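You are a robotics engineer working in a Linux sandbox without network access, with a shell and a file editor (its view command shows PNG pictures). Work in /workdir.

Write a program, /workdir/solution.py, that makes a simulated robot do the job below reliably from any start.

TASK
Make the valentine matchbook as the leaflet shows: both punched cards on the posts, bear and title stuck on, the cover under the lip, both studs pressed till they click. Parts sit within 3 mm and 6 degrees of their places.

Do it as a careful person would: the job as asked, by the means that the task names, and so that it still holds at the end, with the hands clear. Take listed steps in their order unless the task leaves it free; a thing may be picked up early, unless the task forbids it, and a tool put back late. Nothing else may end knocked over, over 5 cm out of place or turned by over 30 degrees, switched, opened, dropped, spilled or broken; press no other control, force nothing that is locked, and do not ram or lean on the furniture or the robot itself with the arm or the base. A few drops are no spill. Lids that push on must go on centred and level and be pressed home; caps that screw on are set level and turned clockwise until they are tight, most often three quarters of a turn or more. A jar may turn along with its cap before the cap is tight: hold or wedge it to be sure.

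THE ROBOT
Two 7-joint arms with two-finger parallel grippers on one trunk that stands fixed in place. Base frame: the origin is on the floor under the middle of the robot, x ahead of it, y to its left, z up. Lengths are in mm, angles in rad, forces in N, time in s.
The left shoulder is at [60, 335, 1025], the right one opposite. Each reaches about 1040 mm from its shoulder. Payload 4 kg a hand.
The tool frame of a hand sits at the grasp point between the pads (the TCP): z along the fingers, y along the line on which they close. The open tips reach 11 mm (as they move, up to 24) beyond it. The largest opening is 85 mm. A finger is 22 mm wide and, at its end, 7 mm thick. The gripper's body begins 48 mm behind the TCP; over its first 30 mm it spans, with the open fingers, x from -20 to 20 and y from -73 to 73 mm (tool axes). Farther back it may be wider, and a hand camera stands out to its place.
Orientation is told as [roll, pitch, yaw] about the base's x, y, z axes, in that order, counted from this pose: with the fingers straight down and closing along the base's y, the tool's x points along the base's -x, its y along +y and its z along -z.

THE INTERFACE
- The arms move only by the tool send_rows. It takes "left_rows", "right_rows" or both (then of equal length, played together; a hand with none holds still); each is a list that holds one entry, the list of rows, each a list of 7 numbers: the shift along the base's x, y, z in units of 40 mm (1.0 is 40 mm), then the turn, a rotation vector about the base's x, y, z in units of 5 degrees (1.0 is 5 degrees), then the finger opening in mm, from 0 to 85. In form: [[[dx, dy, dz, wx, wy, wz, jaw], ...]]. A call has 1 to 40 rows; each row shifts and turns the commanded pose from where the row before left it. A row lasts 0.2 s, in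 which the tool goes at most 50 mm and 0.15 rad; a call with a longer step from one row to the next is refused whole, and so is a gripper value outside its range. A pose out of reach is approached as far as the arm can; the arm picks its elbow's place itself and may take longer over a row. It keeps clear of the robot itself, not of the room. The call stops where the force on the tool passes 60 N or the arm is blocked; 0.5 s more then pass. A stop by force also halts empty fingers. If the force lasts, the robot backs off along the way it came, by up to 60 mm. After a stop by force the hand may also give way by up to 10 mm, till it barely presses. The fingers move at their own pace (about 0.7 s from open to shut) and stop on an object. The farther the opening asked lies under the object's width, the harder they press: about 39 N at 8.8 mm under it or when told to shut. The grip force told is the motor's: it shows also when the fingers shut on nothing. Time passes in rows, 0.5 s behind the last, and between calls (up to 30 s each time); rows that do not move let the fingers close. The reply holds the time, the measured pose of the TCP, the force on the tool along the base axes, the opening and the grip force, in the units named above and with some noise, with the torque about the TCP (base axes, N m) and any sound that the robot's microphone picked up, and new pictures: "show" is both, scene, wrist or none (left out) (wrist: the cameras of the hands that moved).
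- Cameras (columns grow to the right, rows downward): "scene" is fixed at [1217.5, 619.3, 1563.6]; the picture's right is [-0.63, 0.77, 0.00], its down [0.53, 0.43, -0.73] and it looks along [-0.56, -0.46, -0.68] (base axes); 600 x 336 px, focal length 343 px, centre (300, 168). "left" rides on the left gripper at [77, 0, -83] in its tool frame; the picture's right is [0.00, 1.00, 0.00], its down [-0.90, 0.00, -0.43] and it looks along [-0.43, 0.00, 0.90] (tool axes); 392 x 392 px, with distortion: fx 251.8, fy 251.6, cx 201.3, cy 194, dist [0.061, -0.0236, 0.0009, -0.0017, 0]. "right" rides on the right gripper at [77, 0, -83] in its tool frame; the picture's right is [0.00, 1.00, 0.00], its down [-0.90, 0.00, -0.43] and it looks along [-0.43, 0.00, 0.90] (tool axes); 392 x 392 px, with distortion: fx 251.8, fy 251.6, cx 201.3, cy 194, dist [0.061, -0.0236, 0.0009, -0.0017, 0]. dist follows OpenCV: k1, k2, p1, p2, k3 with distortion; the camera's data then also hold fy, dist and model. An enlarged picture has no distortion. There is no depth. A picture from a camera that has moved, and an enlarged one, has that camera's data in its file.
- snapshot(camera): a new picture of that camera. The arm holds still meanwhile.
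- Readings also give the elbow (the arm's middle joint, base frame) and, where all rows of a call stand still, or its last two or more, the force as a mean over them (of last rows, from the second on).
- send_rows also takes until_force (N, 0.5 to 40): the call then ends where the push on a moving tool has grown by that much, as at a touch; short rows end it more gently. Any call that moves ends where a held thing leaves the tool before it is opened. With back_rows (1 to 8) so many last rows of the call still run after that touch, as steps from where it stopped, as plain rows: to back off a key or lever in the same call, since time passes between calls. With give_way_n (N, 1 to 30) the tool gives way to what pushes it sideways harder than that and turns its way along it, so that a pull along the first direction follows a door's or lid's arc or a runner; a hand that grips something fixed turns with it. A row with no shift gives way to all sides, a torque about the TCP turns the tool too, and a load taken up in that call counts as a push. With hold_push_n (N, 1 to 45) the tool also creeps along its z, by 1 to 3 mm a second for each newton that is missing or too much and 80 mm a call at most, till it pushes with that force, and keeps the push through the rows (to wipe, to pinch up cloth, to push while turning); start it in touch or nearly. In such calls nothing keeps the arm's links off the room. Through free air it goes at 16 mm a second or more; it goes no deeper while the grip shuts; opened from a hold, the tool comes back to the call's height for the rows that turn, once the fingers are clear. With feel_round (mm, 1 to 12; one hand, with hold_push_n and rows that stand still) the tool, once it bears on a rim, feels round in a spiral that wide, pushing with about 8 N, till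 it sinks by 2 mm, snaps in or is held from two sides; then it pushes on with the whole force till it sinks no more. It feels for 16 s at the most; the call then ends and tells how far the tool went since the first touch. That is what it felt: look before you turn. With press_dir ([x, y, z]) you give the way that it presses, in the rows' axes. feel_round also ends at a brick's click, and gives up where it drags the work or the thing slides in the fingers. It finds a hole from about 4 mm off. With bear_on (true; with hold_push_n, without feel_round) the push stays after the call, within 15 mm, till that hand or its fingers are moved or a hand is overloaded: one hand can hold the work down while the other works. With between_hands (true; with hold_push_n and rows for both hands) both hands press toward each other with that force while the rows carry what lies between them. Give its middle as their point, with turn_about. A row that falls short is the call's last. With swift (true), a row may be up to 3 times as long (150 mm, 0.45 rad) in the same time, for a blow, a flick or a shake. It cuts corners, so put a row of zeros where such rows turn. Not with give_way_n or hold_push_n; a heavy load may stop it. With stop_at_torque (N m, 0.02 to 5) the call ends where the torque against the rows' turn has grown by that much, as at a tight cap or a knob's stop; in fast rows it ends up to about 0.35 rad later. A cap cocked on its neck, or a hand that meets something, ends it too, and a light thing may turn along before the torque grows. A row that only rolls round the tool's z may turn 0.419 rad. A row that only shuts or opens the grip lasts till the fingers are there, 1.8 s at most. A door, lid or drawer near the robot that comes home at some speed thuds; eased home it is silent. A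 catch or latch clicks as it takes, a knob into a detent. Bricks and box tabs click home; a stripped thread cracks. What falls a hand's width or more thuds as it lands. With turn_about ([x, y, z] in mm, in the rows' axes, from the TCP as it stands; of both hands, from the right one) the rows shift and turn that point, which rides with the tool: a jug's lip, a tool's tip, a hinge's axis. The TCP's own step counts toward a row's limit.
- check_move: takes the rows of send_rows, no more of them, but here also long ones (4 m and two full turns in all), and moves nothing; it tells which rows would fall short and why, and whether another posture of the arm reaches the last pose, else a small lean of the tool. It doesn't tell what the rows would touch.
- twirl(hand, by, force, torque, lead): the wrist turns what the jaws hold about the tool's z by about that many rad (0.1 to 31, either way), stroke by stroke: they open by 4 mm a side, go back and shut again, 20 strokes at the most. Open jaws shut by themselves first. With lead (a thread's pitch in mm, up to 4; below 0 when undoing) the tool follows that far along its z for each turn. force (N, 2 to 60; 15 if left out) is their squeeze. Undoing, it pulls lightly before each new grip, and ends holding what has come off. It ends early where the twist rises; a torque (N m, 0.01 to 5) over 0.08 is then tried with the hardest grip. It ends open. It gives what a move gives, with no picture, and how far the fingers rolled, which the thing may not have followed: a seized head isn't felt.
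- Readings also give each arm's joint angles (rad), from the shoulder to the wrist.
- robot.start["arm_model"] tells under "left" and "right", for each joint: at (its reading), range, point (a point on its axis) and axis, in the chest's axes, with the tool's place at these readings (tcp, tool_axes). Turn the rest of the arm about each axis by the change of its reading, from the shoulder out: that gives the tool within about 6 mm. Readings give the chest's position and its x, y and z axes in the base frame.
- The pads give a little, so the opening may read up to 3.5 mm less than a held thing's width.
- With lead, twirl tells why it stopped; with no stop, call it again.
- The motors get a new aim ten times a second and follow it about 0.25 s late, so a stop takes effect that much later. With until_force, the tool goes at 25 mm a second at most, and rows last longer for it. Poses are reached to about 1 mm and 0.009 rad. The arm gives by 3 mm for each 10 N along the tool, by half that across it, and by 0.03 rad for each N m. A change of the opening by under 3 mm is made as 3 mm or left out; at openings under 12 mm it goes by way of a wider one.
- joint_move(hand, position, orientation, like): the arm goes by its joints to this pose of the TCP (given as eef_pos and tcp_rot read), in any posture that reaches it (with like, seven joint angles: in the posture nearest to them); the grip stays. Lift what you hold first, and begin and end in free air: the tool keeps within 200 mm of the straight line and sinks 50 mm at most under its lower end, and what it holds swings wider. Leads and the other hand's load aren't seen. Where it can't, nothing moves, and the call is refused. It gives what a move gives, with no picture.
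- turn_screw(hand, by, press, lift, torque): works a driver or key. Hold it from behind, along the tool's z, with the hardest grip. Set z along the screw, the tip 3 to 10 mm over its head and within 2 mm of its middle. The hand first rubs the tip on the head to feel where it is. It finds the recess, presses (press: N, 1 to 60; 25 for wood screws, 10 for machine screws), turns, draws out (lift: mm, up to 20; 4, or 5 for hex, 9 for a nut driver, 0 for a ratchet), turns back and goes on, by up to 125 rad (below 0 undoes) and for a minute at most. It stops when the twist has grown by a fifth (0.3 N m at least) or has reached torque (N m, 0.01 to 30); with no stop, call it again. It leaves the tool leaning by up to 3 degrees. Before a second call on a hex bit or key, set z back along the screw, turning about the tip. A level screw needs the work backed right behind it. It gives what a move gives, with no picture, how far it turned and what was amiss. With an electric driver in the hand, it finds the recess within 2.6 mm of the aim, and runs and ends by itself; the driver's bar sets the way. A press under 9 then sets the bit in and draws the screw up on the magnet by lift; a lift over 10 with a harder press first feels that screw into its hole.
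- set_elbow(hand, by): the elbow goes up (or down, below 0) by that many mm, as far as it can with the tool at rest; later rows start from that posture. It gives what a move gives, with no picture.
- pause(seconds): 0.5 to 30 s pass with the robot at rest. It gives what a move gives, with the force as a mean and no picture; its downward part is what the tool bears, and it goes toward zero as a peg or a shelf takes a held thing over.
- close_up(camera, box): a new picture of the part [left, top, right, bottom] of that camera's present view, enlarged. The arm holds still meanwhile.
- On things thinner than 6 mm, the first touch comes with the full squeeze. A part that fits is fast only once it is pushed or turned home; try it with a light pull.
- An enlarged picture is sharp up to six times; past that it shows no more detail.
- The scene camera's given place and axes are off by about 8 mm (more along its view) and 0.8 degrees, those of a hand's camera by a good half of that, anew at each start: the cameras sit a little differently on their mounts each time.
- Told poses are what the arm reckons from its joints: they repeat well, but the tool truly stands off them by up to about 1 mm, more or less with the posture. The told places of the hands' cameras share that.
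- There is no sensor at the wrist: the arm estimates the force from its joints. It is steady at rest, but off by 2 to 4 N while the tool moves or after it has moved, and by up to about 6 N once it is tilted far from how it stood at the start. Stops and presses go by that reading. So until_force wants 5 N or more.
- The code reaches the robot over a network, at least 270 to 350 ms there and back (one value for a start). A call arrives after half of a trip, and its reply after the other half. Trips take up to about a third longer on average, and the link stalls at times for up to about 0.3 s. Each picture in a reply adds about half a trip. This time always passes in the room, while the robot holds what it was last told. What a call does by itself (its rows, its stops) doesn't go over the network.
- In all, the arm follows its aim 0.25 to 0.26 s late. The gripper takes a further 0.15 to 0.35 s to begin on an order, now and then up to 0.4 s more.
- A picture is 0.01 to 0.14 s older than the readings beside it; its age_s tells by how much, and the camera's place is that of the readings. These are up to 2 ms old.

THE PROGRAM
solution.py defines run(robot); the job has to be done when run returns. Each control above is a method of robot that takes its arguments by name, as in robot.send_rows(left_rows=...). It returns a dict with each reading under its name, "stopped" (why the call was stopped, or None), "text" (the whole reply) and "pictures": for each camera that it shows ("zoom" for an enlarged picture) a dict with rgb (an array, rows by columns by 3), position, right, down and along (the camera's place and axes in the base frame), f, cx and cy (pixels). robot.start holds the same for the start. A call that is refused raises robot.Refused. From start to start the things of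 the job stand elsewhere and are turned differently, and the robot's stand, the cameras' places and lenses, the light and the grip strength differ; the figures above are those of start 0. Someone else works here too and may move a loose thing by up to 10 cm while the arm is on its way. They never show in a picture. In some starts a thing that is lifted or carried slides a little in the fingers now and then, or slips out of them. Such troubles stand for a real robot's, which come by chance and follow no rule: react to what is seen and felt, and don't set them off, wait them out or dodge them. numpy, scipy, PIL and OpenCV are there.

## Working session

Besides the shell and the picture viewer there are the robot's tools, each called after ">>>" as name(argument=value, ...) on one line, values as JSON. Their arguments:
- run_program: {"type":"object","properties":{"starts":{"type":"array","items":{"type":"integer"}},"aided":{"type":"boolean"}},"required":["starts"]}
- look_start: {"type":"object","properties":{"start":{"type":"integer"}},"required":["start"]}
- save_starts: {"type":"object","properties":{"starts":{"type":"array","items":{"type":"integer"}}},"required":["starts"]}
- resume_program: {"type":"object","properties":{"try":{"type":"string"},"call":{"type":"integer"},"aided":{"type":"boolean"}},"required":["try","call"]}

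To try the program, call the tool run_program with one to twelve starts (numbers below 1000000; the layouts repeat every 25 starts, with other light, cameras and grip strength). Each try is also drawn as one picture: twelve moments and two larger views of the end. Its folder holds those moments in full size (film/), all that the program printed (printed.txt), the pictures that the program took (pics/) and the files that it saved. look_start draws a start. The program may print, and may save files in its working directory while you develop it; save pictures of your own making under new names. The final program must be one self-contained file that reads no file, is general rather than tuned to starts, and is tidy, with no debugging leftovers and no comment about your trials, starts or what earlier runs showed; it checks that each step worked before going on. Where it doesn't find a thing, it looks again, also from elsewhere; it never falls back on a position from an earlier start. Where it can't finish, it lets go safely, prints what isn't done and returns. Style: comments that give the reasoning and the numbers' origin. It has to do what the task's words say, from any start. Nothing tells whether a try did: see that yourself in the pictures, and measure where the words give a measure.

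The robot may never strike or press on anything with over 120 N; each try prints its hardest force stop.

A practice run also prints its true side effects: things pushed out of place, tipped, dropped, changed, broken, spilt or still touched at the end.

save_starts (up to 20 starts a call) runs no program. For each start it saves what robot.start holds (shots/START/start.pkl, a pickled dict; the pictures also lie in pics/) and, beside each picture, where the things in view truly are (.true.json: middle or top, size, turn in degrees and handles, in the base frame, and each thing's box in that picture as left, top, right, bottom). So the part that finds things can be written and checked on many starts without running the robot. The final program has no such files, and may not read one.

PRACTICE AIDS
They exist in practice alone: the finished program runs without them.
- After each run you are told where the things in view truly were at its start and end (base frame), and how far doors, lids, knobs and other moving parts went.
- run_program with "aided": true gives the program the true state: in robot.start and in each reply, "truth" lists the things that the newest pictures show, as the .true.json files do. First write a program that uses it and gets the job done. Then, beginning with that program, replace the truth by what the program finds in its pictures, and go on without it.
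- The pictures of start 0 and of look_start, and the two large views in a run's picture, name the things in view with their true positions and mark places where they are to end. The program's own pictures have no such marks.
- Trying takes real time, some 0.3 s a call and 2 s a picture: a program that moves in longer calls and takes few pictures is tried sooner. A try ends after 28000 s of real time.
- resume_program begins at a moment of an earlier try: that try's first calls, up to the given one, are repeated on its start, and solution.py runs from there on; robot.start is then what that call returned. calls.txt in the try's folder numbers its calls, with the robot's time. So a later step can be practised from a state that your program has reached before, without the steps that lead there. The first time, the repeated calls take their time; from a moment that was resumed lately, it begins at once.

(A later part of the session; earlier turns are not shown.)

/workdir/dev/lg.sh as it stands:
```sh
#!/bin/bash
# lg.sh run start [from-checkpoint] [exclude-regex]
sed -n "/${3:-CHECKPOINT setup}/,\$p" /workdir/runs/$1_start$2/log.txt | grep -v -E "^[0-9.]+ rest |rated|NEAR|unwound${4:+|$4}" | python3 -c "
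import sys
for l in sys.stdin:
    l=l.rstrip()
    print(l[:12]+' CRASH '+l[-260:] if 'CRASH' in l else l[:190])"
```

>>> run_program(starts=[13,7,14,15,16], aided=true)

```text
start 13: the program ran to its end; ended at 537 s after 269 calls; force stops 0; side effects: none; picture: runs/046_start13/film.png
truly, at the start (base frame, mm): blue punched card middle [675.0, 155.0, 771.0], turned 178.0 degrees; pink punched card middle [675.0, -275.0, 771.0], turned -178.0 degrees; padded bear sticker middle [580.0, 138.0, 771.0], turned 180.0 degrees; padded title sticker middle [580.0, -295.0, 771.0], turned 180.0 degrees; red press stud middle [558.0, 25.0, 766.0], turned 20.0 degrees; red press stud middle [575.0, -80.0, 766.0], turned -115.0 degrees; matchbook wrap front cover middle [640.0, -133.0, 768.0], turned to -0.0 degrees (shut 90.0, open 0.0); matchbook wrap spine middle [640.0, -86.0, 768.0], turned to -0.0 degrees (shut 90.0, open 0.0); matchbook wrap middle [640.0, -30.0, 768.0], turned 180.0 degrees; grey project board middle [635.0, -60.0, 760.0], turned -90.0 degrees; matchbook wrap foot fold middle [640.0, 26.0, 768.0], turned to 0.0 degrees (shut 90.0, open 0.0); matchbook wrap lip middle [640.0, 41.0, 768.0], turned to 0.0 degrees (shut 90.0, open 0.0)
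truly, at the end (base frame, mm): blue punched card middle [640.0, -27.0, 770.0], turned 180.0 degrees; pink punched card middle [637.0, -26.0, 774.0], turned 179.0 degrees; padded bear sticker middle [580.0, 138.0, 771.0], turned 180.0 degrees; padded title sticker middle [580.0, -295.0, 771.0], turned 180.0 degrees; red press stud middle [566.0, -236.0, 770.0], turned 22.0 degrees; matchbook wrap front cover middle [641.0, -132.0, 769.0], turned to -0.1 degrees (shut 90.0, open 0.0); matchbook wrap spine middle [641.0, -84.0, 769.0], turned to 0.2 degrees (shut 90.0, open 0.0); matchbook leaflet middle [649.0, 505.0, 883.0], turned -91.0 degrees; grey project board middle [635.0, -60.0, 760.0], turned -90.0 degrees; matchbook wrap middle [640.0, -29.0, 768.0], turned -180.0 degrees; matchbook wrap foot fold middle [640.0, 27.0, 769.0], turned to 0.2 degrees (shut 90.0, open 0.0); matchbook wrap lip middle [640.0, 43.0, 769.0], turned to -0.3 degrees (shut 90.0, open 0.0)
truly, parts that move: matchbook wrap front cover turns from 90 (shut) to 0 (open) degrees: -0 at the start, -1.7 to -0 on the way, -0.1 at the end; matchbook wrap spine turns from 90 (shut) to 0 (open) degrees: -0 at the start, -1.1 to 0.2 on the way, 0.2 at the end; matchbook wrap foot fold turns from 90 (shut) to 0 (open) degrees: 0 at the start, -0.1 to 0.3 on the way, 0.2 at the end; matchbook wrap lip turns from 90 (shut) to 0 (open) degrees: 0 at the start, -0.3 to 0 on the way, -0.3 at the end
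trouble: forced drop blue 0.66
trouble: forced drop pink 0.73
trouble: forced drop pink 0.89
trouble: the right hand cannot look at [761. 265. 767.]
trouble: the pink card is nowhere to be seen
CRASH

start 7: the program ran to its end; ended at 676 s after 350 calls; force stops 0; side effects: none; picture: runs/046_start7/film.png
truly, at the start (base frame, mm): blue punched card middle [725.0, 105.0, 771.0], turned 178.0 degrees; pink punched card middle [725.0, -325.0, 771.0], turned -178.0 degrees; padded bear sticker middle [630.0, 89.0, 771.0], turned -180.0 degrees; padded title sticker middle [630.0, -345.0, 771.0], turned -180.0 degrees; red press stud middle [568.0, 30.0, 758.0], turned -79.0 degrees; red press stud middle [609.0, -179.0, 766.0], turned -145.0 degrees; matchbook wrap front cover middle [690.0, -183.0, 768.0], turned to -0.0 degrees (shut 90.0, open 0.0); matchbook wrap spine middle [690.0, -135.0, 768.0], turned to -0.0 degrees (shut 90.0, open 0.0); grey project board middle [685.0, -110.0, 760.0], turned -90.0 degrees; matchbook wrap middle [690.0, -80.0, 768.0], turned -180.0 degrees; matchbook leaflet middle [668.0, 439.0, 883.0], turned -91.0 degrees; matchbook wrap foot fold middle [690.0, -24.0, 768.0], turned to 0.0 degrees (shut 90.0, open 0.0); matchbook wrap lip middle [690.0, -9.0, 768.0], turned to 0.0 degrees (shut 90.0, open 0.0)
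truly, at the end (base frame, mm): blue punched card middle [691.0, -80.0, 770.0], turned 179.0 degrees; pink punched card middle [689.0, -85.0, 774.0], turned -180.0 degrees; padded bear sticker middle [630.0, 88.0, 771.0], turned 180.0 degrees; padded title sticker middle [630.0, -345.0, 771.0], turned 180.0 degrees; red press stud middle [616.0, -285.0, 770.0], turned 68.0 degrees; matchbook wrap middle [691.0, -81.0, 768.0], turned 179.0 degrees; matchbook wrap foot fold middle [692.0, -25.0, 769.0], turned to 0.2 degrees (shut 90.0, open 0.0); matchbook wrap lip middle [692.0, -10.0, 769.0], turned to -0.2 degrees (shut 90.0, open 0.0); grey project board middle [685.0, -110.0, 760.0], turned -90.0 degrees; matchbook wrap spine middle [691.0, -137.0, 769.0], turned to 0.1 degrees (shut 90.0, open 0.0); matchbook wrap front cover middle [690.0, -185.0, 769.0], turned to -0.2 degrees (shut 90.0, open 0.0); floral card scrap middle [886.0, -253.0, 756.0], turned -92.0 degrees; decorated library card middle [968.0, -178.0, 765.0], turned -68.0 degrees; envelope cutout middle [963.0, 85.0, 757.0], turned -90.0 degrees; matchbook leaflet middle [668.0, 439.0, 883.0], turned -91.0 degrees; black craft mat middle [999.0, -150.0, 753.0], turned -90.0 degrees
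truly, parts that move: matchbook wrap front cover turns from 90 (shut) to 0 (open) degrees: -0 at the start, -0.4 to 0.4 on the way, -0.2 at the end; matchbook wrap spine turns from 90 (shut) to 0 (open) degrees: -0 at the start, -0.6 to 0.2 on the way, 0.1 at the end; matchbook wrap foot fold turns from 90 (shut) to 0 (open) degrees: 0 at the start, -0.2 to 0.2 on the way, 0.2 at the end; matchbook wrap lip turns from 90 (shut) to 0 (open) degrees: 0 at the start, -0.2 to 0 on the way, -0.2 at the end
trouble: no stud is to be seen where one should be
trouble: forced drop blue 0.67
trouble: forced drop pink 0.73
trouble: forced drop pink 0.96
trouble: the posts are not to be made out
trouble: the posts are not to be made out
CRASH

start 14: the program ran to its end; ended at 893 s after 492 calls; force stops 0; side effects: none; picture: runs/046_start14/film.png
truly, at the start (base frame, mm): blue punched card middle [725.0, 55.0, 771.0], turned 178.0 degrees; pink punched card middle [725.0, -375.0, 771.0], turned -178.0 degrees; padded bear sticker middle [630.0, 38.0, 771.0], turned 180.0 degrees; padded title sticker middle [630.0, -395.0, 771.0], turned 180.0 degrees; red press stud middle [797.0, -336.0, 758.0], turned -55.0 degrees; red press stud middle [620.0, -85.0, 766.0], turned 143.0 degrees; matchbook wrap front cover middle [690.0, -233.0, 768.0], turned to -0.0 degrees (shut 90.0, open 0.0); matchbook wrap spine middle [690.0, -186.0, 768.0], turned to -0.0 degrees (shut 90.0, open 0.0); grey project board middle [685.0, -160.0, 760.0], turned -90.0 degrees; matchbook wrap middle [690.0, -130.0, 768.0], turned 180.0 degrees; matchbook wrap foot fold middle [690.0, -74.0, 768.0], turned to 0.0 degrees (shut 90.0, open 0.0); matchbook wrap lip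 middle [690.0, -59.0, 768.0], turned to 0.0 degrees (shut 90.0, open 0.0); matchbook leaflet middle [686.0, 386.0, 883.0], turned -88.0 degrees
truly, at the end (base frame, mm): blue punched card middle [683.0, -127.0, 770.0], turned -180.0 degrees; pink punched card middle [683.0, -127.0, 771.0], turned -180.0 degrees; padded bear sticker middle [687.0, -137.0, 773.0], turned -180.0 degrees; padded title sticker middle [630.0, -395.0, 771.0], turned 180.0 degrees; red press stud middle [615.0, -335.0, 770.0], turned 5.0 degrees; red press stud middle [616.0, -291.0, 770.0], turned 138.0 degrees; matchbook leaflet middle [686.0, 386.0, 883.0], turned -88.0 degrees; matchbook wrap front cover middle [683.0, -233.0, 769.0], turned to -0.0 degrees (shut 90.0, open 0.0)
truly, parts that move: matchbook wrap front cover turns from 90 (shut) to 0 (open) degrees: -0 at the start, -1 to 0.3 on the way, -0 at the end; matchbook wrap spine turns from 90 (shut) to 0 (open) degrees: -0 at the start, -0.6 to 0.2 on the way, 0.1 at the end; matchbook wrap foot fold turns from 90 (shut) to 0 (open) degrees: 0 at the start, -1.1 to 0.4 on the way, 0.4 at the end; matchbook wrap lip turns from 90 (shut) to 0 (open) degrees: 0 at the start, -1.4 to 0 on the way, -0.8 at the end; heart matchbook cover turns from 0 (shut) to 165 (open) degrees: -0 at the start, -0 to -0 on the way, -0 at the end
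trouble: forced drop blue 0.53
trouble: forced drop pink 0.58
trouble: forced drop pink 0.76
trouble: forced drop bear 0.58
trouble: forced drop bear 0.61
trouble: forced drop bear 0.75
trouble: the bear is nowhere to be seen
not done: the bear has stuck a little off its place

start 15: the program ran to its end; ended at 746 s after 374 calls; force stops 0; side effects: none; picture: runs/046_start15/film.png
truly, at the start (base frame, mm): blue punched card middle [675.0, 205.0, 771.0], turned 178.0 degrees; pink punched card middle [675.0, -225.0, 771.0], turned -178.0 degrees; padded bear sticker middle [580.0, 188.0, 771.0], turned 180.0 degrees; padded title sticker middle [580.0, -245.0, 771.0], turned 180.0 degrees; red press stud middle [565.0, 82.0, 766.0], turned 157.0 degrees; red press stud middle [663.0, -145.0, 766.0], turned -61.0 degrees; matchbook leaflet middle [639.0, 502.0, 883.0], turned -90.0 degrees; matchbook wrap front cover middle [640.0, -83.0, 768.0], turned to -0.0 degrees (shut 90.0, open 0.0); matchbook wrap spine middle [640.0, -36.0, 768.0], turned to -0.0 degrees (shut 90.0, open 0.0); matchbook wrap middle [640.0, 20.0, 768.0], turned 180.0 degrees; grey project board middle [635.0, -10.0, 760.0], turned -90.0 degrees; matchbook wrap lip middle [640.0, 91.0, 768.0], turned to 0.0 degrees (shut 90.0, open 0.0); matchbook wrap foot fold middle [640.0, 76.0, 768.0], turned to 0.0 degrees (shut 90.0, open 0.0); pink library card middle [835.0, 385.0, 750.0], turned -86.0 degrees
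truly, at the end (base frame, mm): blue punched card middle [638.0, 22.0, 770.0], turned -180.0 degrees; pink punched card middle [642.0, -106.0, 770.0], turned 178.0 degrees; padded bear sticker middle [580.0, 188.0, 771.0], turned 180.0 degrees; red press stud middle [565.0, -140.0, 770.0], turned 155.0 degrees; matchbook wrap front cover middle [639.0, -83.0, 768.0], turned to -0.2 degrees (shut 90.0, open 0.0); matchbook wrap spine middle [639.0, -35.0, 769.0], turned to 0.1 degrees (shut 90.0, open 0.0); grey project board middle [635.0, -10.0, 760.0], turned -90.0 degrees; matchbook wrap middle [639.0, 20.0, 768.0], turned 180.0 degrees; matchbook wrap foot fold middle [639.0, 76.0, 769.0], turned to 0.3 degrees (shut 90.0, open 0.0); matchbook wrap lip middle [639.0, 92.0, 768.0], turned to -0.7 degrees (shut 90.0, open 0.0); matchbook leaflet middle [639.0, 502.0, 883.0], turned -90.0 degrees; black craft mat middle [949.0, -51.0, 753.0], turned -90.0 degrees; sticker backing middle [825.0, -405.0, 750.0], turned -90.0 degrees; scoring board middle [970.0, -37.0, 762.0], turned -89.0 degrees; collage glue jar middle [1012.0, -100.0, 792.0], turned -28.0 degrees; heart matchbook middle [1009.0, 12.0, 772.0], turned -89.0 degrees
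truly, parts that move: matchbook wrap front cover turns from 90 (shut) to 0 (open) degrees: -0 at the start, -0.3 to 0.3 on the way, -0.2 at the end; matchbook wrap spine turns from 90 (shut) to 0 (open) degrees: -0 at the start, -0.4 to 0.2 on the way, 0.1 at the end; matchbook wrap lip turns from 90 (shut) to 0 (open) degrees: 0 at the start, -1 to 0 on the way, -0.7 at the end; matchbook wrap foot fold turns from 90 (shut) to 0 (open) degrees: 0 at the start, -0.8 to 0.4 on the way, 0.3 at the end; heart matchbook cover turns from 0 (shut) to 165 (open) degrees: -0 at the start, -0 to -0 on the way, -0 at the end
trouble: forced drop blue 0.53
trouble: forced drop pink 0.74
trouble: forced drop pink 0.79
trouble: a post's mouth is not to be seen
trouble: a post's mouth is not to be seen
CRASH

start 16: the program ran to its end; ended at 661 s after 346 calls; force stops 0; side effects: none; picture: runs/046_start16/film.png
truly, at the start (base frame, mm): blue punched card middle [625.0, 155.0, 771.0], turned 178.0 degrees; pink punched card middle [625.0, -275.0, 771.0], turned -178.0 degrees; padded bear sticker middle [530.0, 138.0, 771.0], turned 180.0 degrees; padded title sticker middle [530.0, -295.0, 771.0], turned 180.0 degrees; red press stud middle [562.0, -198.0, 766.0], turned -81.0 degrees; red press stud middle [476.0, -76.0, 758.0], turned 137.0 degrees; matchbook wrap front cover middle [590.0, -133.0, 768.0], turned to -0.0 degrees (shut 90.0, open 0.0); matchbook leaflet middle [573.0, 442.0, 883.0], turned -87.0 degrees; matchbook wrap spine middle [590.0, -86.0, 768.0], turned to -0.0 degrees (shut 90.0, open 0.0); grey project board middle [585.0, -60.0, 760.0], turned -90.0 degrees; matchbook wrap middle [590.0, -30.0, 768.0], turned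 180.0 degrees; matchbook wrap foot fold middle [590.0, 26.0, 768.0], turned to 0.0 degrees (shut 90.0, open 0.0); matchbook wrap lip middle [590.0, 41.0, 768.0], turned to 0.0 degrees (shut 90.0, open 0.0); floral card scrap middle [786.0, -204.0, 756.0], turned -92.0 degrees; word sticker middle [746.0, -455.0, 751.0], turned -90.0 degrees
truly, at the end (base frame, mm): blue punched card middle [590.0, -27.0, 770.0], turned -179.0 degrees; pink punched card middle [587.0, -67.0, 771.0], turned -153.0 degrees; padded bear sticker middle [530.0, 138.0, 771.0], turned 180.0 degrees; padded title sticker middle [530.0, -295.0, 771.0], turned 180.0 degrees; red press stud middle [516.0, -191.0, 770.0], turned -80.0 degrees; matchbook wrap spine middle [591.0, -85.0, 769.0], turned to 0.2 degrees (shut 90.0, open 0.0); matchbook wrap middle [591.0, -29.0, 768.0], turned -179.0 degrees; grey project board middle [585.0, -60.0, 760.0], turned -90.0 degrees; matchbook wrap front cover middle [592.0, -133.0, 769.0], turned to -0.1 degrees (shut 90.0, open 0.0); matchbook wrap foot fold middle [590.0, 27.0, 769.0], turned to 0.4 degrees (shut 90.0, open 0.0); matchbook wrap lip middle [590.0, 42.0, 768.0], turned to -0.7 degrees (shut 90.0, open 0.0); matchbook leaflet middle [573.0, 442.0, 883.0], turned -87.0 degrees; floral card scrap middle [786.0, -204.0, 756.0], turned -92.0 degrees; black craft mat middle [899.0, -101.0, 753.0], turned -90.0 degrees; scoring board middle [920.0, -87.0, 762.0], turned -89.0 degrees
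truly, parts that move: matchbook wrap front cover turns from 90 (shut) to 0 (open) degrees: -0 at the start, -3.1 to 0.5 on the way, -0.1 at the end; matchbook wrap spine turns from 90 (shut) to 0 (open) degrees: -0 at the start, -2.5 to 0.2 on the way, 0.2 at the end; matchbook wrap foot fold turns from 90 (shut) to 0 (open) degrees: 0 at the start, -1.7 to 0.4 on the way, 0.4 at the end; matchbook wrap lip turns from 90 (shut) to 0 (open) degrees: 0 at the start, -2.1 to 0 on the way, -0.7 at the end; heart matchbook cover turns from 0 (shut) to 165 (open) degrees: -0 at the start, -0 to -0 on the way, -0 at the end
trouble: forced drop blue 0.56
trouble: forced drop pink 0.71
trouble: forced drop pink 0.97
trouble: the pink card is nowhere to be seen
trouble: the pink card is nowhere to be seen
CRASH
```

```bash
cd /workdir; for s in 13 7 15 16; do echo == $s; dev/lg.sh 046 $s 'forced drop pink' 'coarse|TRUE wrap| card <.*\] [01]\.[0-9]*$|bear sticker|spotted|CRASH|REPLY' | cut -c1-140 | tail -n +1 | awk 'NR<=26'; done
```

```text
== 13
348.8 TROUBLE forced drop pink 0.73
353.4 book <[-0.48, -0.19, 0.11] y-0.00 t0.0> 166
372.0 found pink card <[7.55, -55.03, 1.95] y0.17 t1.4> [1.45, -0.03, 0.0] 0.93 0.81
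372.0    TRUE pink card:[647, -86, 771] y-180.0 t1
416.3 slid <[7.55, -133.03, 1.95] y0.17 t1.4> [-0.3, 3.4, 5.7]
431.8 book <[-0.05, -0.41, 0.26] y-0.06 t0.0> 164
450.2 found pink card <[8.2, -116.32, 0.93] y2.21 t1.0> [0.97, 0.01, -0.0] 0.92 0.73
450.2    TRUE pink card:[647, -147, 770] y-178.0 t0
455.8 locate pink card <[7.78, -115.78, 0.01] y2.23 t0.3> 0.73
470.0 gripped right [0.0, -33.0, 0.0] 58.10 20.40 [-0.38, 0.26, 0.21] [0.2, 1.7, 4.8]
474.9 TROUBLE forced drop pink 0.89
479.3 book <[0.32, 1.43, 0.1] y0.26 t0.0> 195
497.9 found pink card <[-2.45, 11.88, 5.93] y179.42 t4.2> [-4.18, 0.05, 0.0] 0.87 0.54
497.9    TRUE pink card:[637, -26, 774] y179.0 t4
497.9 TROUBLE the right hand cannot look at [761. 265. 767.]
505.2 book <[0.2, 1.18, 0.14] y0.27 t0.0> 195
523.6 found pink card <[-4.29, 5.01, 6.04] y179.69 t3.2> [-3.14, 0.4, 0.01] 0.91 0.58
523.6    TRUE pink card:[637, -26, 774] y179.0 t4
527.1 found pink card <[-2.48, 12.24, 5.94] y179.45 t4.4> [-4.35, -0.04, -0.0] 0.89 0.55
527.1    TRUE pink card:[637, -26, 774] y179.0 t4
532.5 found pink card <[-98.32, -327.92, -13.74] y87.33 t8.5> [0.04, -8.54, 0.0] 0.73 0.30
532.5    TRUE pink card:[637, -26, 774] y179.0 t4
532.5 TROUBLE the pink card is nowhere to be seen
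== 7
366.5 TROUBLE forced drop pink 0.73
371.4 book <[-0.11, 0.48, 0.04] y0.01 t0.0> 167
390.4 found pink card <[8.12, -57.47, 1.73] y1.48 t1.5> [1.47, -0.17, 0.0] 0.94 0.78
390.4    TRUE pink card:[697, -138, 771] y-179.0 t1
432.4 slid <[-5.42, -134.28, 1.73] y1.48 t1.5> [1.2, -5.2, 0.1]
447.9 book <[0.42, 0.11, 0.08] y-0.03 t0.0> 178
467.0 found pink card <[0.48, -104.99, 0.88] y2.96 t0.6> [0.54, -0.15, 0.0] 0.92 0.82
467.0    TRUE pink card:[690, -185, 770] y-177.0 t0
509.9 slid <[-16.03, -133.56, 0.88] y2.96 t0.6> [1.3, 0.0, 6.1]
525.9 book <[1.06, -1.16, -0.03] y-0.41 t0.0> 158
546.1 found pink card <[-10.33, -127.12, 0.67] y3.73 t0.7> [0.7, -0.07, 0.0] 0.91 0.77
546.1    TRUE pink card:[679, -207, 770] y-176.0 t0
551.9 locate pink card <[-11.09, -126.93, 0.26] y3.64 t0.5> 0.82
559.8 gripped right [0.0, -33.0, 0.0] 58.00 18.20 [0.45, 0.35, 0.21] [1.4, -3.1, 2.3]
564.8 TROUBLE forced drop pink 0.96
569.4 book <[0.81, -1.1, 0.04] y-0.44 t0.0> 198
588.8 found pink card <[-0.04, -5.13, 4.83] y0.92 t4.2> [4.16, 0.1, -0.0] 0.94 0.82
588.8    TRUE pink card:[690, -85, 774] y-179.0 t4
594.2 locate pink card <[-0.47, -4.94, 5.16] y0.99 t3.7> 0.66
602.3 gripped right [0.0, 20.0, 0.0] 58.00 16.60 [0.68, -0.1, -0.03] [2.0, -2.4, 2.9]
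609.8 book <[0.78, -1.73, -0.54] y-0.48 t0.0> 68
609.8 socket [16.9, 38.2, 6.6] 0.83
609.8 socket [-17.9, 43.2, 6.6] 0.80
609.8 TROUBLE the posts are not to be made out
623.8 book <[1.14, -0.95, 0.12] y-0.49 t0.0> 198
643.1 found pink card <[-0.34, -4.59, 4.78] y0.30 t4.5> [4.47, -0.4, 0.02] 0.94 0.83
== 15
348.3 TROUBLE forced drop pink 0.74
353.0 book <[-1.78, -0.45, 0.08] y0.05 t0.0> 166
371.9 found pink card <[8.83, -58.12, 2.06] y0.72 t1.6> [1.63, -0.07, 0.0] 0.93 0.82
371.9    TRUE pink card:[649, -39, 771] y-179.0 t1
415.1 slid <[-4.65, -134.94, 2.06] y0.72 t1.6> [-2.7, 2.1, 1.2]
430.1 book <[-1.02, 0.28, 0.29] y-0.06 t0.0> 179
448.7 found pink card <[-0.59, -112.98, 0.79] y0.24 t1.3> [1.28, 0.3, -0.0] 0.91 0.73
448.7    TRUE pink card:[639, -93, 770] y-180.0 t0
462.9 locate pink card <[1.35, -114.32, 1.42] y0.55 t0.4> 0.61
470.6 gripped left [0.0, -38.0, 0.0] 58.10 16.20 [-0.12, 0.21, 0.5] [0.6, -0.2, 0.6]
475.2 TROUBLE forced drop pink 0.79
490.4 book <[-0.72, 0.13, 0.1] y-0.08 t0.0> 198
509.4 found pink card <[-1.5, -21.34, 2.19] y-0.43 t0.4> [0.4, -0.13, 0.0] 0.91 0.82
509.4    TRUE pink card:[638, -2, 771] y180.0 t0
551.1 slid <[-1.65, -129.34, 2.19] y-0.43 t0.4> [-0.5, 2.9, 3.8]
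566.0 book <[-1.54, 0.37, 0.2] y0.01 t0.0> 178
584.9 found pink card <[-1.86, -102.14, 1.24] y-1.18 t1.0> [0.91, 0.35, -0.0] 0.92 0.74
584.9    TRUE pink card:[638, -83, 770] y179.0 t0
626.4 slid <[3.88, -134.64, 1.24] y-1.18 t1.0> [-1.8, 3.6, 4.8]
641.6 book <[-1.68, 0.35, 0.37] y-0.01 t0.0> 177
660.1 found pink card <[2.69, -124.46, 1.36] y-2.21 t1.4> [1.39, 0.33, -0.0] 0.91 0.67
660.1    TRUE pink card:[642, -105, 770] y178.0 t0
665.5 locate pink card <[2.63, -124.86, 0.7] y-2.08 t1.3> 0.79
673.1 gripped right [0.0, -33.0, 0.0] 58.10 16.30 [0.26, 0.01, 0.17] [-0.5, 1.3, 1.2]
681.1 book <[-1.35, 0.31, -0.45] y-0.00 t0.0> 55
681.1 socket [17.8, 42.9, 6.6] 0.53
== 16
326.1 TROUBLE forced drop pink 0.71
330.6 book <[1.02, -0.04, 0.0] y-0.21 t0.0> 166
348.4 found pink card <[10.05, -50.59, 1.99] y-1.29 t1.7> [1.71, -0.28, 0.0] 0.89 0.77
348.4    TRUE pink card:[600, -81, 771] y179.0 t1
390.4 slid <[9.77, -128.59, 1.99] y-1.29 t1.7> [1.1, 1.5, 3.7]
405.2 book <[1.26, -0.33, 0.1] y-0.18 t0.0> 152
422.7 found pink card <[10.96, -110.45, 0.64] y-0.52 t1.0> [0.95, 0.1, -0.0] 0.87 0.68
422.7    TRUE pink card:[600, -141, 770] y180.0 t0
458.7 slid <[10.9, -128.45, 0.64] y-0.52 t1.0> [1.0, 2.0, 4.9]
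474.0 book <[1.2, -0.7, -0.01] y-0.20 t0.0> 156
491.6 found pink card <[11.1, -122.32, 0.74] y-0.67 t1.0> [1.04, 0.05, -0.0] 0.89 0.71
491.6    TRUE pink card:[601, -153, 770] y179.0 t0
496.9 locate pink card <[10.91, -116.89, 0.06] y-0.52 t0.5> 0.57
504.1 gripped right [0.0, -33.0, 0.0] 58.10 18.00 [-0.18, -0.24, 0.2] [0.8, -0.5, 1.1]
508.9 TROUBLE forced drop pink 0.97
513.3 book <[0.75, 0.69, 0.01] y0.64 t0.0> 198
531.7 found pink card <[2.77, -8.73, 2.46] y-178.43 t0.4> [-0.39, 0.18, 0.0] 0.86 0.66
531.7    TRUE pink card:[592, -39, 771] y-178.0 t0
575.0 slid <[-0.16, -26.5, 2.46] y-88.43 t0.4> [1.1, 0.3, 6.6]
593.1 book <[0.76, 1.27, 0.2] y0.74 t0.0> 181
612.1 found pink card <[7.26, -73.7, 2.07] y0.81 t0.8> [0.77, 0.06, -0.0] 0.88 0.33
612.1    TRUE pink card:[587, -67, 771] y-153.0 t0
617.2 found pink card <[-80.14, 307.63, -17.67] y-85.65 t0.5> [0.38, 0.37, -0.0] 0.82 0.27
617.2    TRUE
621.9 found pink card <[-4.45, -36.07, 2.36] y-179.04 t0.1> [0.1, 0.0, -0.0] 0.84 0.36
621.9    TRUE pink card:[587, -67, 771] y-153.0 t0
```

```bash
cd /workdir; ls; wc -l src/*.py; cat src/a_base.py
```

```text
__pycache__
dev
pics
runs
shots
solution.py
src
start0
  437 src/a_base.py
  190 src/b_kit.py
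  152 src/c_job.py
  338 src/d_parts.py
   89 src/e_folds.py
  293 src/f_studs.py
   41 src/g_main.py
 1540 total
"""Make the valentine matchbook: cards on the posts, bear, cover, lip, studs, title.

Lengths are in mm, angles in degrees, forces in N.  Places on the book are given in the book's frame:
origin in the middle of the back panel's upper face, y along the wrap toward the lip, z up.
The sizes of the parts were measured in enlarged pictures, their places on the book in the leaflet.
"""
import itertools
from contextlib import contextmanager, suppress

import cv2
import numpy as np
from scipy.ndimage import gaussian_filter1d, map_coordinates
from scipy.optimize import least_squares, linprog
from scipy.spatial.transform import Rotation

UP = np.array([0.0, 0.0, 1.0])
DOWN = np.diag([-1.0, 1.0, -1.0])           # tool axes at roll = pitch = yaw = 0
CAMERA = np.array([77.0, 0.0, -83.0])       # the hand camera's place in the tool frame
WRIST, REACH = 309.0, 722.0                 # arm model: wrist behind the TCP; shoulder to wrist is 731 at most
YAW_RANGE = {"left": (-35.0, 305.0), "right": (-305.0, 25.0)}   # what the last joint allows
POSTURE = (-40, 25, -45, 80, 20, 85, 100)   # joint angles at rest; the right arm's are counted as a mirror image


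class Failure(Exception):
    """A step could not be done; the text says what was seen or felt."""


class Slip(Failure):
    """What the fingers held has left them."""


# ---------------------------------------------------------------- geometry

def vec(*values):
    return np.array(values, float)


def turn(rotvec):
    return Rotation.from_rotvec(np.radians(rotvec)).as_matrix()


def rotvec(matrix):
    return np.degrees(Rotation.from_matrix(matrix).as_rotvec())


def heading(angle):
    return vec(np.cos(np.radians(angle)), np.sin(np.radians(angle)), 0)


def bearing(direction):
    return np.degrees(np.arctan2(direction[1], direction[0]))


def orient(yaw, tilt=0.0, toward=0.0):
    """Tool axes for fingers pointing down at this yaw, the wrist then leant by tilt toward a bearing."""
    return turn(tilt * heading(toward + 90)) @ turn(yaw * UP) @ DOWN


def tip(opening):
    """How far the finger tips lie beyond the TCP: 11 mm open, 24.5 shut, on a 57.5 mm link."""
    return np.sqrt(57.5 ** 2 - (37 - (85.4 - opening) / 2) ** 2) - 33


class Frame:
    """A place with axes; calling it turns local coordinates into the base frame."""

    def __init__(self, origin, axes=np.eye(3)):
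        self.origin, self.axes = np.array(origin, float), axes

    def __call__(self, *point):
        return self.origin + np.asarray(point[0] if len(point) == 1 else point, float) @ self.axes.T

    def local(self, points):
        return (np.asarray(points, float) - self.origin) @ self.axes

    def moved(self, shift, spin=(0, 0, 0)):
        return Frame(self(shift), self.axes @ turn(spin))

    def seen_from(self, other):
        return Frame(other.local(self.origin), other.axes.T @ self.axes)

    def carried_by(self, other):
        return Frame(other(self.origin), other.axes @ self.axes)

    @property
    def yaw(self):
        return bearing(self.axes[:, 0])

    def level(self):
        return Frame(self.origin, turn(self.yaw * UP))


def posed(anchor, axes, point):
    """The pose that brings a point of the tool (anchor) to a point of the room."""
    return Frame(point - axes @ anchor, axes)


def raised(frame, by):
    return Frame(frame.origin + by * UP, frame.axes)


def carrying(held, place):
    """The pose that brings a part, which sits in the tool's frame as `held`, to a place."""
    return Frame((0, 0, 0)).seen_from(held).carried_by(place)


# ---------------------------------------------------------------- pictures

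def tint(rgb):
    """Colours on a log scale on which a shadow counts a third as much as a change of hue."""
    logs = np.log(rgb + 10)
    return logs - 0.67 * logs.mean(-1, keepdims=True)


class Picture:
    """A picture whose camera pose is corrected by the calibration of the hand that took it."""

    def __init__(self, data, arm):
        self.data, self.arm = data, arm
        self.rgb = data["rgb"].astype(np.float32)
        axes = np.column_stack([data["right"], data["down"], data["along"]])
        self.told = Frame(data["position"] - arm.skew, Rotation.from_matrix(axes).as_matrix())
        self.eye = self.mounted(arm.mount, arm.bias)

    def mounted(self, mount, bias):
        return Frame(self.told.origin + bias, self.told.axes).moved(mount[:3], mount[3:])

    def pixels(self, points):
        d, local = self.data, self.eye.local(points)
        depth = np.maximum(local[..., 2], 1.0)
        x, y = np.clip(local[..., 0] / depth, -1.2, 1.2), np.clip(local[..., 1] / depth, -1.2, 1.2)
        k1, k2, p1, p2, k3 = d["dist"] if d.get("dist") is not None else np.zeros(5)
        r2 = x * x + y * y
        gain = 1 + r2 * (k1 + r2 * (k2 + r2 * k3))
        u = x * gain + 2 * p1 * x * y + p2 * (r2 + 2 * x * x)
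        v = y * gain + p1 * (r2 + 2 * y * y) + 2 * p2 * x * y
        return np.stack([d["cx"] + d["f"] * u, d["cy"] + d.get("fy", d["f"]) * v], -1)

    def sample(self, image, points):
        """Values of a one-channel image at 3-D points; NaN outside the picture."""
        px = self.pixels(points) - 0.5
        return map_coordinates(image, [px[..., 1], px[..., 0]], order=1, cval=np.nan)

    def pixel_size(self, point):
        return np.linalg.norm(point - self.eye.origin) / self.data["f"]

    def red(self):
        """The mat is dark blue-green, so every part stands out from it in the red channel."""
        return self.rgb[..., 0]

    def redness(self):
        """About 0.4 on a stud, 0.27 on the lip and the title, under 0.15 on all else near the board."""
        red, green, _ = cv2.split(cv2.GaussianBlur(self.rgb, (0, 0), 0.8))
        return (red - green) / (red + green + 20)

    def colour(self, points):
        return np.nan_to_num([np.nanmedian(self.sample(self.rgb[..., k], points)) for k in range(3)])

    def likeness(self, colour):
        """Brightest where the picture has this colour; all that is clearly different is equally dark."""
        change = tint(cv2.GaussianBlur(self.rgb, (0, 0), 0.8)) - tint(colour)
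        return -np.minimum(np.linalg.norm(change, axis=2), 0.25).astype(np.float32)


def plane_grid(frame, half_x, half_y, step):
    x, y = np.meshgrid(np.arange(-half_x, half_x + step / 2, step),
                       np.arange(-half_y, half_y + step / 2, step), indexing="ij")
    return frame(np.stack([x, y, 0 * x], -1))


class Outline:
    """Points along a flat part's edge, on its upper face, with their outward normals."""

    def __init__(self, corners, thickness, holes=(), spacing=2.0, margin=2.0):
        corners = np.array([(x, y, 0.0) for x, y in corners]).reshape(-1, 3)
        points, normals = [], []
        for a, b in zip(corners, np.roll(corners, -1, 0)):
            length = np.linalg.norm(b - a)
            inset = min(margin, length / 3)
            for s in np.linspace(inset, length - inset, max(1, int(length / spacing))):
                points.append(a + (b - a) * s / length)
                normals.append(np.cross(b - a, UP) / length)
        for (x, y, radius), angle in itertools.product(holes, range(0, 360, 20)):
            points.append(vec(x, y, 0) + radius * heading(angle))
            normals.append(-heading(angle))
        self.corners, self.thickness = corners, thickness
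        self.points, self.normals = np.array(points), np.array(normals)


def box(x0, x1, y0, y1):
    return [(x0, y0), (x1, y0), (x1, y1), (x0, y1)]


def trace(picture, image, frame, outline, reach):
    """Look up to `reach` across the outline for the step from bright inside to dark outside.

    Gives which points found one, the rays to it in the camera's axes, and each one's uncertainty.
    """
    pixel = picture.pixel_size(frame.origin)
    blur = max(reach / 8, pixel)
    s = np.arange(-reach - 2 * blur, reach + 2 * blur, blur / 2)
    lines = outline.points[:, None] + s[:, None] * outline.normals[:, None]
    profile = picture.sample(image, frame(lines))
    seen = np.isfinite(profile).all(1)
    fall = -gaussian_filter1d(np.nan_to_num(profile), 2, axis=1, order=1, mode="nearest")
    rows, peak = np.arange(len(fall)), fall[:, 3:-3].argmax(1) + 3
    before, top, after = (fall[rows, peak + k] for k in (-1, 0, 1))
    seen &= (top >= before) & (top >= after) & (top > 0)
    if seen.any():
        seen &= top > 0.3 * np.percentile(top[seen], 75)
    offset = s[peak] + blur / 4 * (before - after) / np.minimum(before - 2 * top + after, -1e-6)
    found = outline.points + offset[:, None] * outline.normals
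    # An edge that faces the camera shows its cut side too, which may pass for part or for ground.
    view = frame.local(picture.eye.origin) - outline.points
    side = outline.thickness * np.maximum((view * outline.normals).sum(1) / view[:, 2], 0)
    found -= 0.5 * side[:, None] * outline.normals
    return seen, picture.eye.local(frame(found[seen])), (max(reach / 8, 0.5 * pixel, 0.1) + side)[seen]


def misfit(eye, frame, outline, seen, rays, sigma):
    """By how many sigmas the traced rays miss the outline when the part lies at `frame`."""
    eye = eye.seen_from(frame)
    rays = rays @ eye.axes.T
    hits = eye.origin - rays * (eye.origin[2] / rays[:, 2:])
    return ((hits - outline.points[seen]) * outline.normals[seen]).sum(1) / sigma


def tamed(residuals):
    """Cauchy weighting, so that edges of fingers, shadows or print do not pull a fit."""
    return np.sign(residuals) * np.sqrt(np.log1p(residuals ** 2))


FLAT = vec(20, 20, 0.01, 0.01, 0.01, 20)    # how free each of x, y, z and the three turns is in a fit


def fit(picture, image, frame, outline, reach=8.0, freedom=FLAT):
    """Draw an outline onto a part's edges, coarse to fine. Gives its frame and the points that agree."""
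    change, agree = np.zeros(6), np.zeros(len(outline.points), bool)
    finest = max(min(reach, 1.2), 3 * picture.pixel_size(frame.origin))
    for r in np.geomspace(max(reach, finest), finest, 4):
        edges = trace(picture, image, frame.moved(change[:3], change[3:]), outline, r)
        if edges[0].sum() < 8:
            return frame, agree

        def errors(c):
            return misfit(picture.eye, frame.moved(c[:3], c[3:]), outline, *edges)

        change = least_squares(lambda c: np.r_[tamed(errors(c)), c / freedom], change,
                               x_scale=np.minimum(freedom, 1), method="lm").x
    agree[np.flatnonzero(edges[0])[np.abs(errors(change)) < 2.5]] = True
    return frame.moved(change[:3], change[3:]), agree


# ---------------------------------------------------------------- arms

class Arm:
    """One arm, worked in base coordinates that are corrected by its own small `bias`."""

    def __init__(self, robot, side, shared):
        self.robot, self.side, self.shared = robot, side, shared
        sign = 1 if side == "left" else -1
        self.shoulder = vec(60, sign * 335, 1025)
        self.home = Frame((480, sign * 420, 1100), orient(sign * 90))     # higher than anything on the table
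        self.lens = robot.start["pictures"][side]
        self.mount, self.bias, self.skew, self.skews = np.zeros(6), np.zeros(3), np.zeros(3), []
        self.jaw = 85.0
        self.aim = self.tool
        self.source = None                  # while it holds something: the pose in which it took it

    def reading(self, name):
        return self.shared["reply"][f"{self.side}_{name}"]

    @property
    def tool(self):
        return Frame(self.reading("eef_pos") + self.bias,
                     Rotation.from_euler("xyz", self.reading("tcp_rot")).as_matrix() @ DOWN)

    @property
    def support(self):
        """The upward force on the tool."""
        return self.reading("ft_force")[2]

    def lean_and_yaw(self, axes):
        """Split an orientation into a lean and a yaw within the wrist's range, so turns go the right way round."""
        back = -axes[:, 2]
        lean = np.degrees(np.arccos(np.clip(back[2], -1, 1))) * heading(bearing(back) + 90)
        yaw = bearing((turn(-lean) @ axes @ DOWN)[:, 0])
        middle = np.mean(YAW_RANGE[self.side])
        return np.r_[lean[:2], middle + (yaw - middle + 180) % 360 - 180]

    def reaches(self, pose):
        low, high = YAW_RANGE[self.side]
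        return (np.linalg.norm(pose(0, 0, -WRIST) - self.shoulder) < REACH
                and low <= self.lean_and_yaw(pose.axes)[2] <= high)

    def rows_to(self, pose, speed):
        """Rows of `speed` mm and at most 7.5 degrees from the present aim to a pose."""
        start, a, b = self.aim.origin, self.lean_and_yaw(self.aim.axes), self.lean_and_yaw(pose.axes)
        count = int(max(np.linalg.norm(pose.origin - start) / speed, np.linalg.norm(b - a) / 7.5)) + 1
        rows = []
        for part in np.linspace(0, 1, count + 1)[1:]:
            angles = a + (b - a) * part
            step = Frame(start + (pose.origin - start) * part, turn(vec(*angles[:2], 0)) @ orient(angles[2]))
            rows.append([*(step.origin - self.aim.origin) / 40, *rotvec(step.axes @ self.aim.axes.T) / 5, self.jaw])
            self.aim = step
        return rows

    def send(self, rows, rest=1, **options):
        rows = np.array(rows + [[0] * 6 + [self.jaw]] * rest, float).tolist()
        for first in range(0, len(rows), 40):
            reply = self.robot.send_rows(**{f"{self.side}_rows": [rows[first:first + 40]]}, **options)
            self.shared["reply"] = reply
            self.shared["snaps"] += "heard: snap" in reply["text"]
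            log_reply(self, reply)
            if reply["stopped"]:
                self.aim = self.tool
                if "left the tool" in reply["stopped"]:
                    self.source = None
                    raise Slip(f"something slipped out of the {self.side} hand")
                raise Failure(f"the {self.side} hand was stopped: {reply['stopped']}")

    def follow(self, *poses, speed=35.0, rest=1):
        """Go on from the commanded pose, as is right while touching something."""
        self.send([row for pose in poses for row in self.rows_to(pose, speed)], rest)

    def play(self, steps, speed):
        """Follow (pose, opening) pairs."""
        rows = []
        for pose, self.jaw in steps:
            rows += self.rows_to(pose, speed)
        self.send(rows, rest=2)

    def pose_at(self, angles):
        """Where the tool stands at these joint angles, by the arm's model."""
        model = self.robot.start["arm_model"][self.side]
        pose = Frame(model["tcp"], np.transpose(model["tool_axes"]))
        for change, point, axis in reversed(list(zip(angles - model["at"], model["point"], model["axis"]))):
            spin = turn(np.degrees(change) * np.array(axis))
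            pose = Frame(point + spin @ (pose.origin - point), spin @ pose.axes)
        return Frame(pose.origin + self.robot.start["chest position"], pose.axes)

    def unwind(self):
        """Take up the rest posture, every joint far from its ends. A joint move strays too far if it is over 100 degrees."""
        now, goal = np.array(self.reading("joint angles")), np.radians(POSTURE)
        stages = np.linspace(now, goal, int(np.degrees(np.abs(goal - now).max()) / 100) * 2 + 2)[1:-1]
        for pose, angles in [(self.pose_at(angles), angles) for angles in stages] + [(self.home, goal)]:
            self.shared["reply"] = self.robot.joint_move(
                hand=self.side, position=pose.origin.tolist(), like=angles.tolist(),
                orientation=Rotation.from_matrix(pose.axes @ DOWN).as_euler("xyz").tolist())
            log("unwound", self.side, np.degrees(self.reading("joint angles")).round(), self.tool.origin)
        self.aim = self.tool

    def shift(self, by, speed=10.0, rest=1):
        self.follow(Frame(self.aim.origin + by, self.aim.axes), speed=speed, rest=rest)

    def go(self, *poses, speed=35.0, jaw=None):
        """Go through free air, from the measured pose so that errors do not add up."""
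        self.aim = self.tool
        self.jaw = self.jaw if jaw is None else jaw
        self.follow(*poses, speed=speed)

    def lower(self, pose, *heights):
        """Come down over a pose by way of these heights.

        Joint friction scatters each stop by about 0.3 mm, so only half of what is left gets corrected.
        """
        self.go(raised(pose, heights[0]), speed=10)
        for height in heights[1:]:
            error = self.tool.seen_from(self.aim)
            self.aim = self.aim.moved(error.origin / 2, rotvec(error.axes) / 2)
            self.follow(raised(pose, height), speed=2)

    def grip(self, opening):
        self.jaw = opening
        self.send([], rest=5)
        return self.reading("grip_width")

    def seize(self, width, *openings):
        """Close on a thing of this width, to the first of these openings that gives a firm grip."""
        pose, before = self.aim, self.jaw
        for opening in openings:
            if abs(self.grip(opening) - (width - 1)) < 2.5 and self.reading("grasp_force") > 10:      # the pads give
                self.source = pose
                return
        log("no grip", self.reading("grip_width"), self.reading("grasp_force"))
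        self.grip(before)
        raise Failure(f"the {self.side} hand did not get a grip")

    def release(self, opening):
        self.source = None
        self.grip(opening)

    def press(self, force, step=2.0, depth=40.0):
        """Sink until the tool bears `force` more than now, or something clicks. Says whether it got that far.

        A force stop would make the other hand give way too, so this goes by steps. The arm yields
        aslant under load and would drag the loose wrap; each step takes that drift back.
        """
        base, start, snaps = self.support, self.tool.origin, self.shared["snaps"]
        for _ in range(int(depth / step)):
            drift = (start - self.tool.origin) * vec(1, 1, 0)
            self.shift(0.8 * drift - UP * step, speed=1.0, rest=2)
            if self.support - base >= force or self.shared["snaps"] > snaps:
                return True
        return False

    def feel_round(self):
        """Feel for a hole within 4 mm. Such a call always ends with a stop."""
        with suppress(Failure):
            self.send([], rest=3, hold_push_n=5, feel_round=4, press_dir=[0, 0, -1])

    def ease(self):
        """Take the load off without dragging what the tool bears on."""
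        self.follow(self.tool, speed=3, rest=2)

    def picture(self, data):
        """The told places of camera and tool disagree by a steady millimetre or so; the tool's is taken as right."""
        self.skews.append(data["position"] + self.bias - self.tool(CAMERA))
        self.skew = np.median(self.skews, axis=0)
        return Picture(data, self)

    def snapshot(self):
        return self.picture(self.robot.snapshot(camera=self.side)["pictures"][self.side])

    def zoom(self, points, margin=10.0):
        """An enlarged picture that holds these points with a margin in mm around them."""
        tool = self.tool
        axes = tool.axes @ np.column_stack([(0, 1, 0), (-0.902, 0, -0.431), (-0.431, 0, 0.902)])
        view = Picture(dict(self.lens, position=tool(CAMERA) - self.bias + self.skew,
                            right=axes[:, 0], down=axes[:, 1], along=axes[:, 2]), self)
        points, size = np.atleast_2d(points), view.rgb.shape[0]
        px = np.clip(view.pixels(points), 0, size)
        half = np.ptp(px, axis=0).max() / 2 + margin / view.pixel_size(points.mean(0))
        half = int(np.clip(half, size / 12 + 1, size / 2))
        u, v = np.clip((px.min(0) + px.max(0)) / 2, half, size - half).astype(int).tolist()
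        reply = self.robot.close_up(camera=self.side, box=[u - half, v - half, u + half, v + half])
        return self.picture(reply["pictures"]["zoom"])
```

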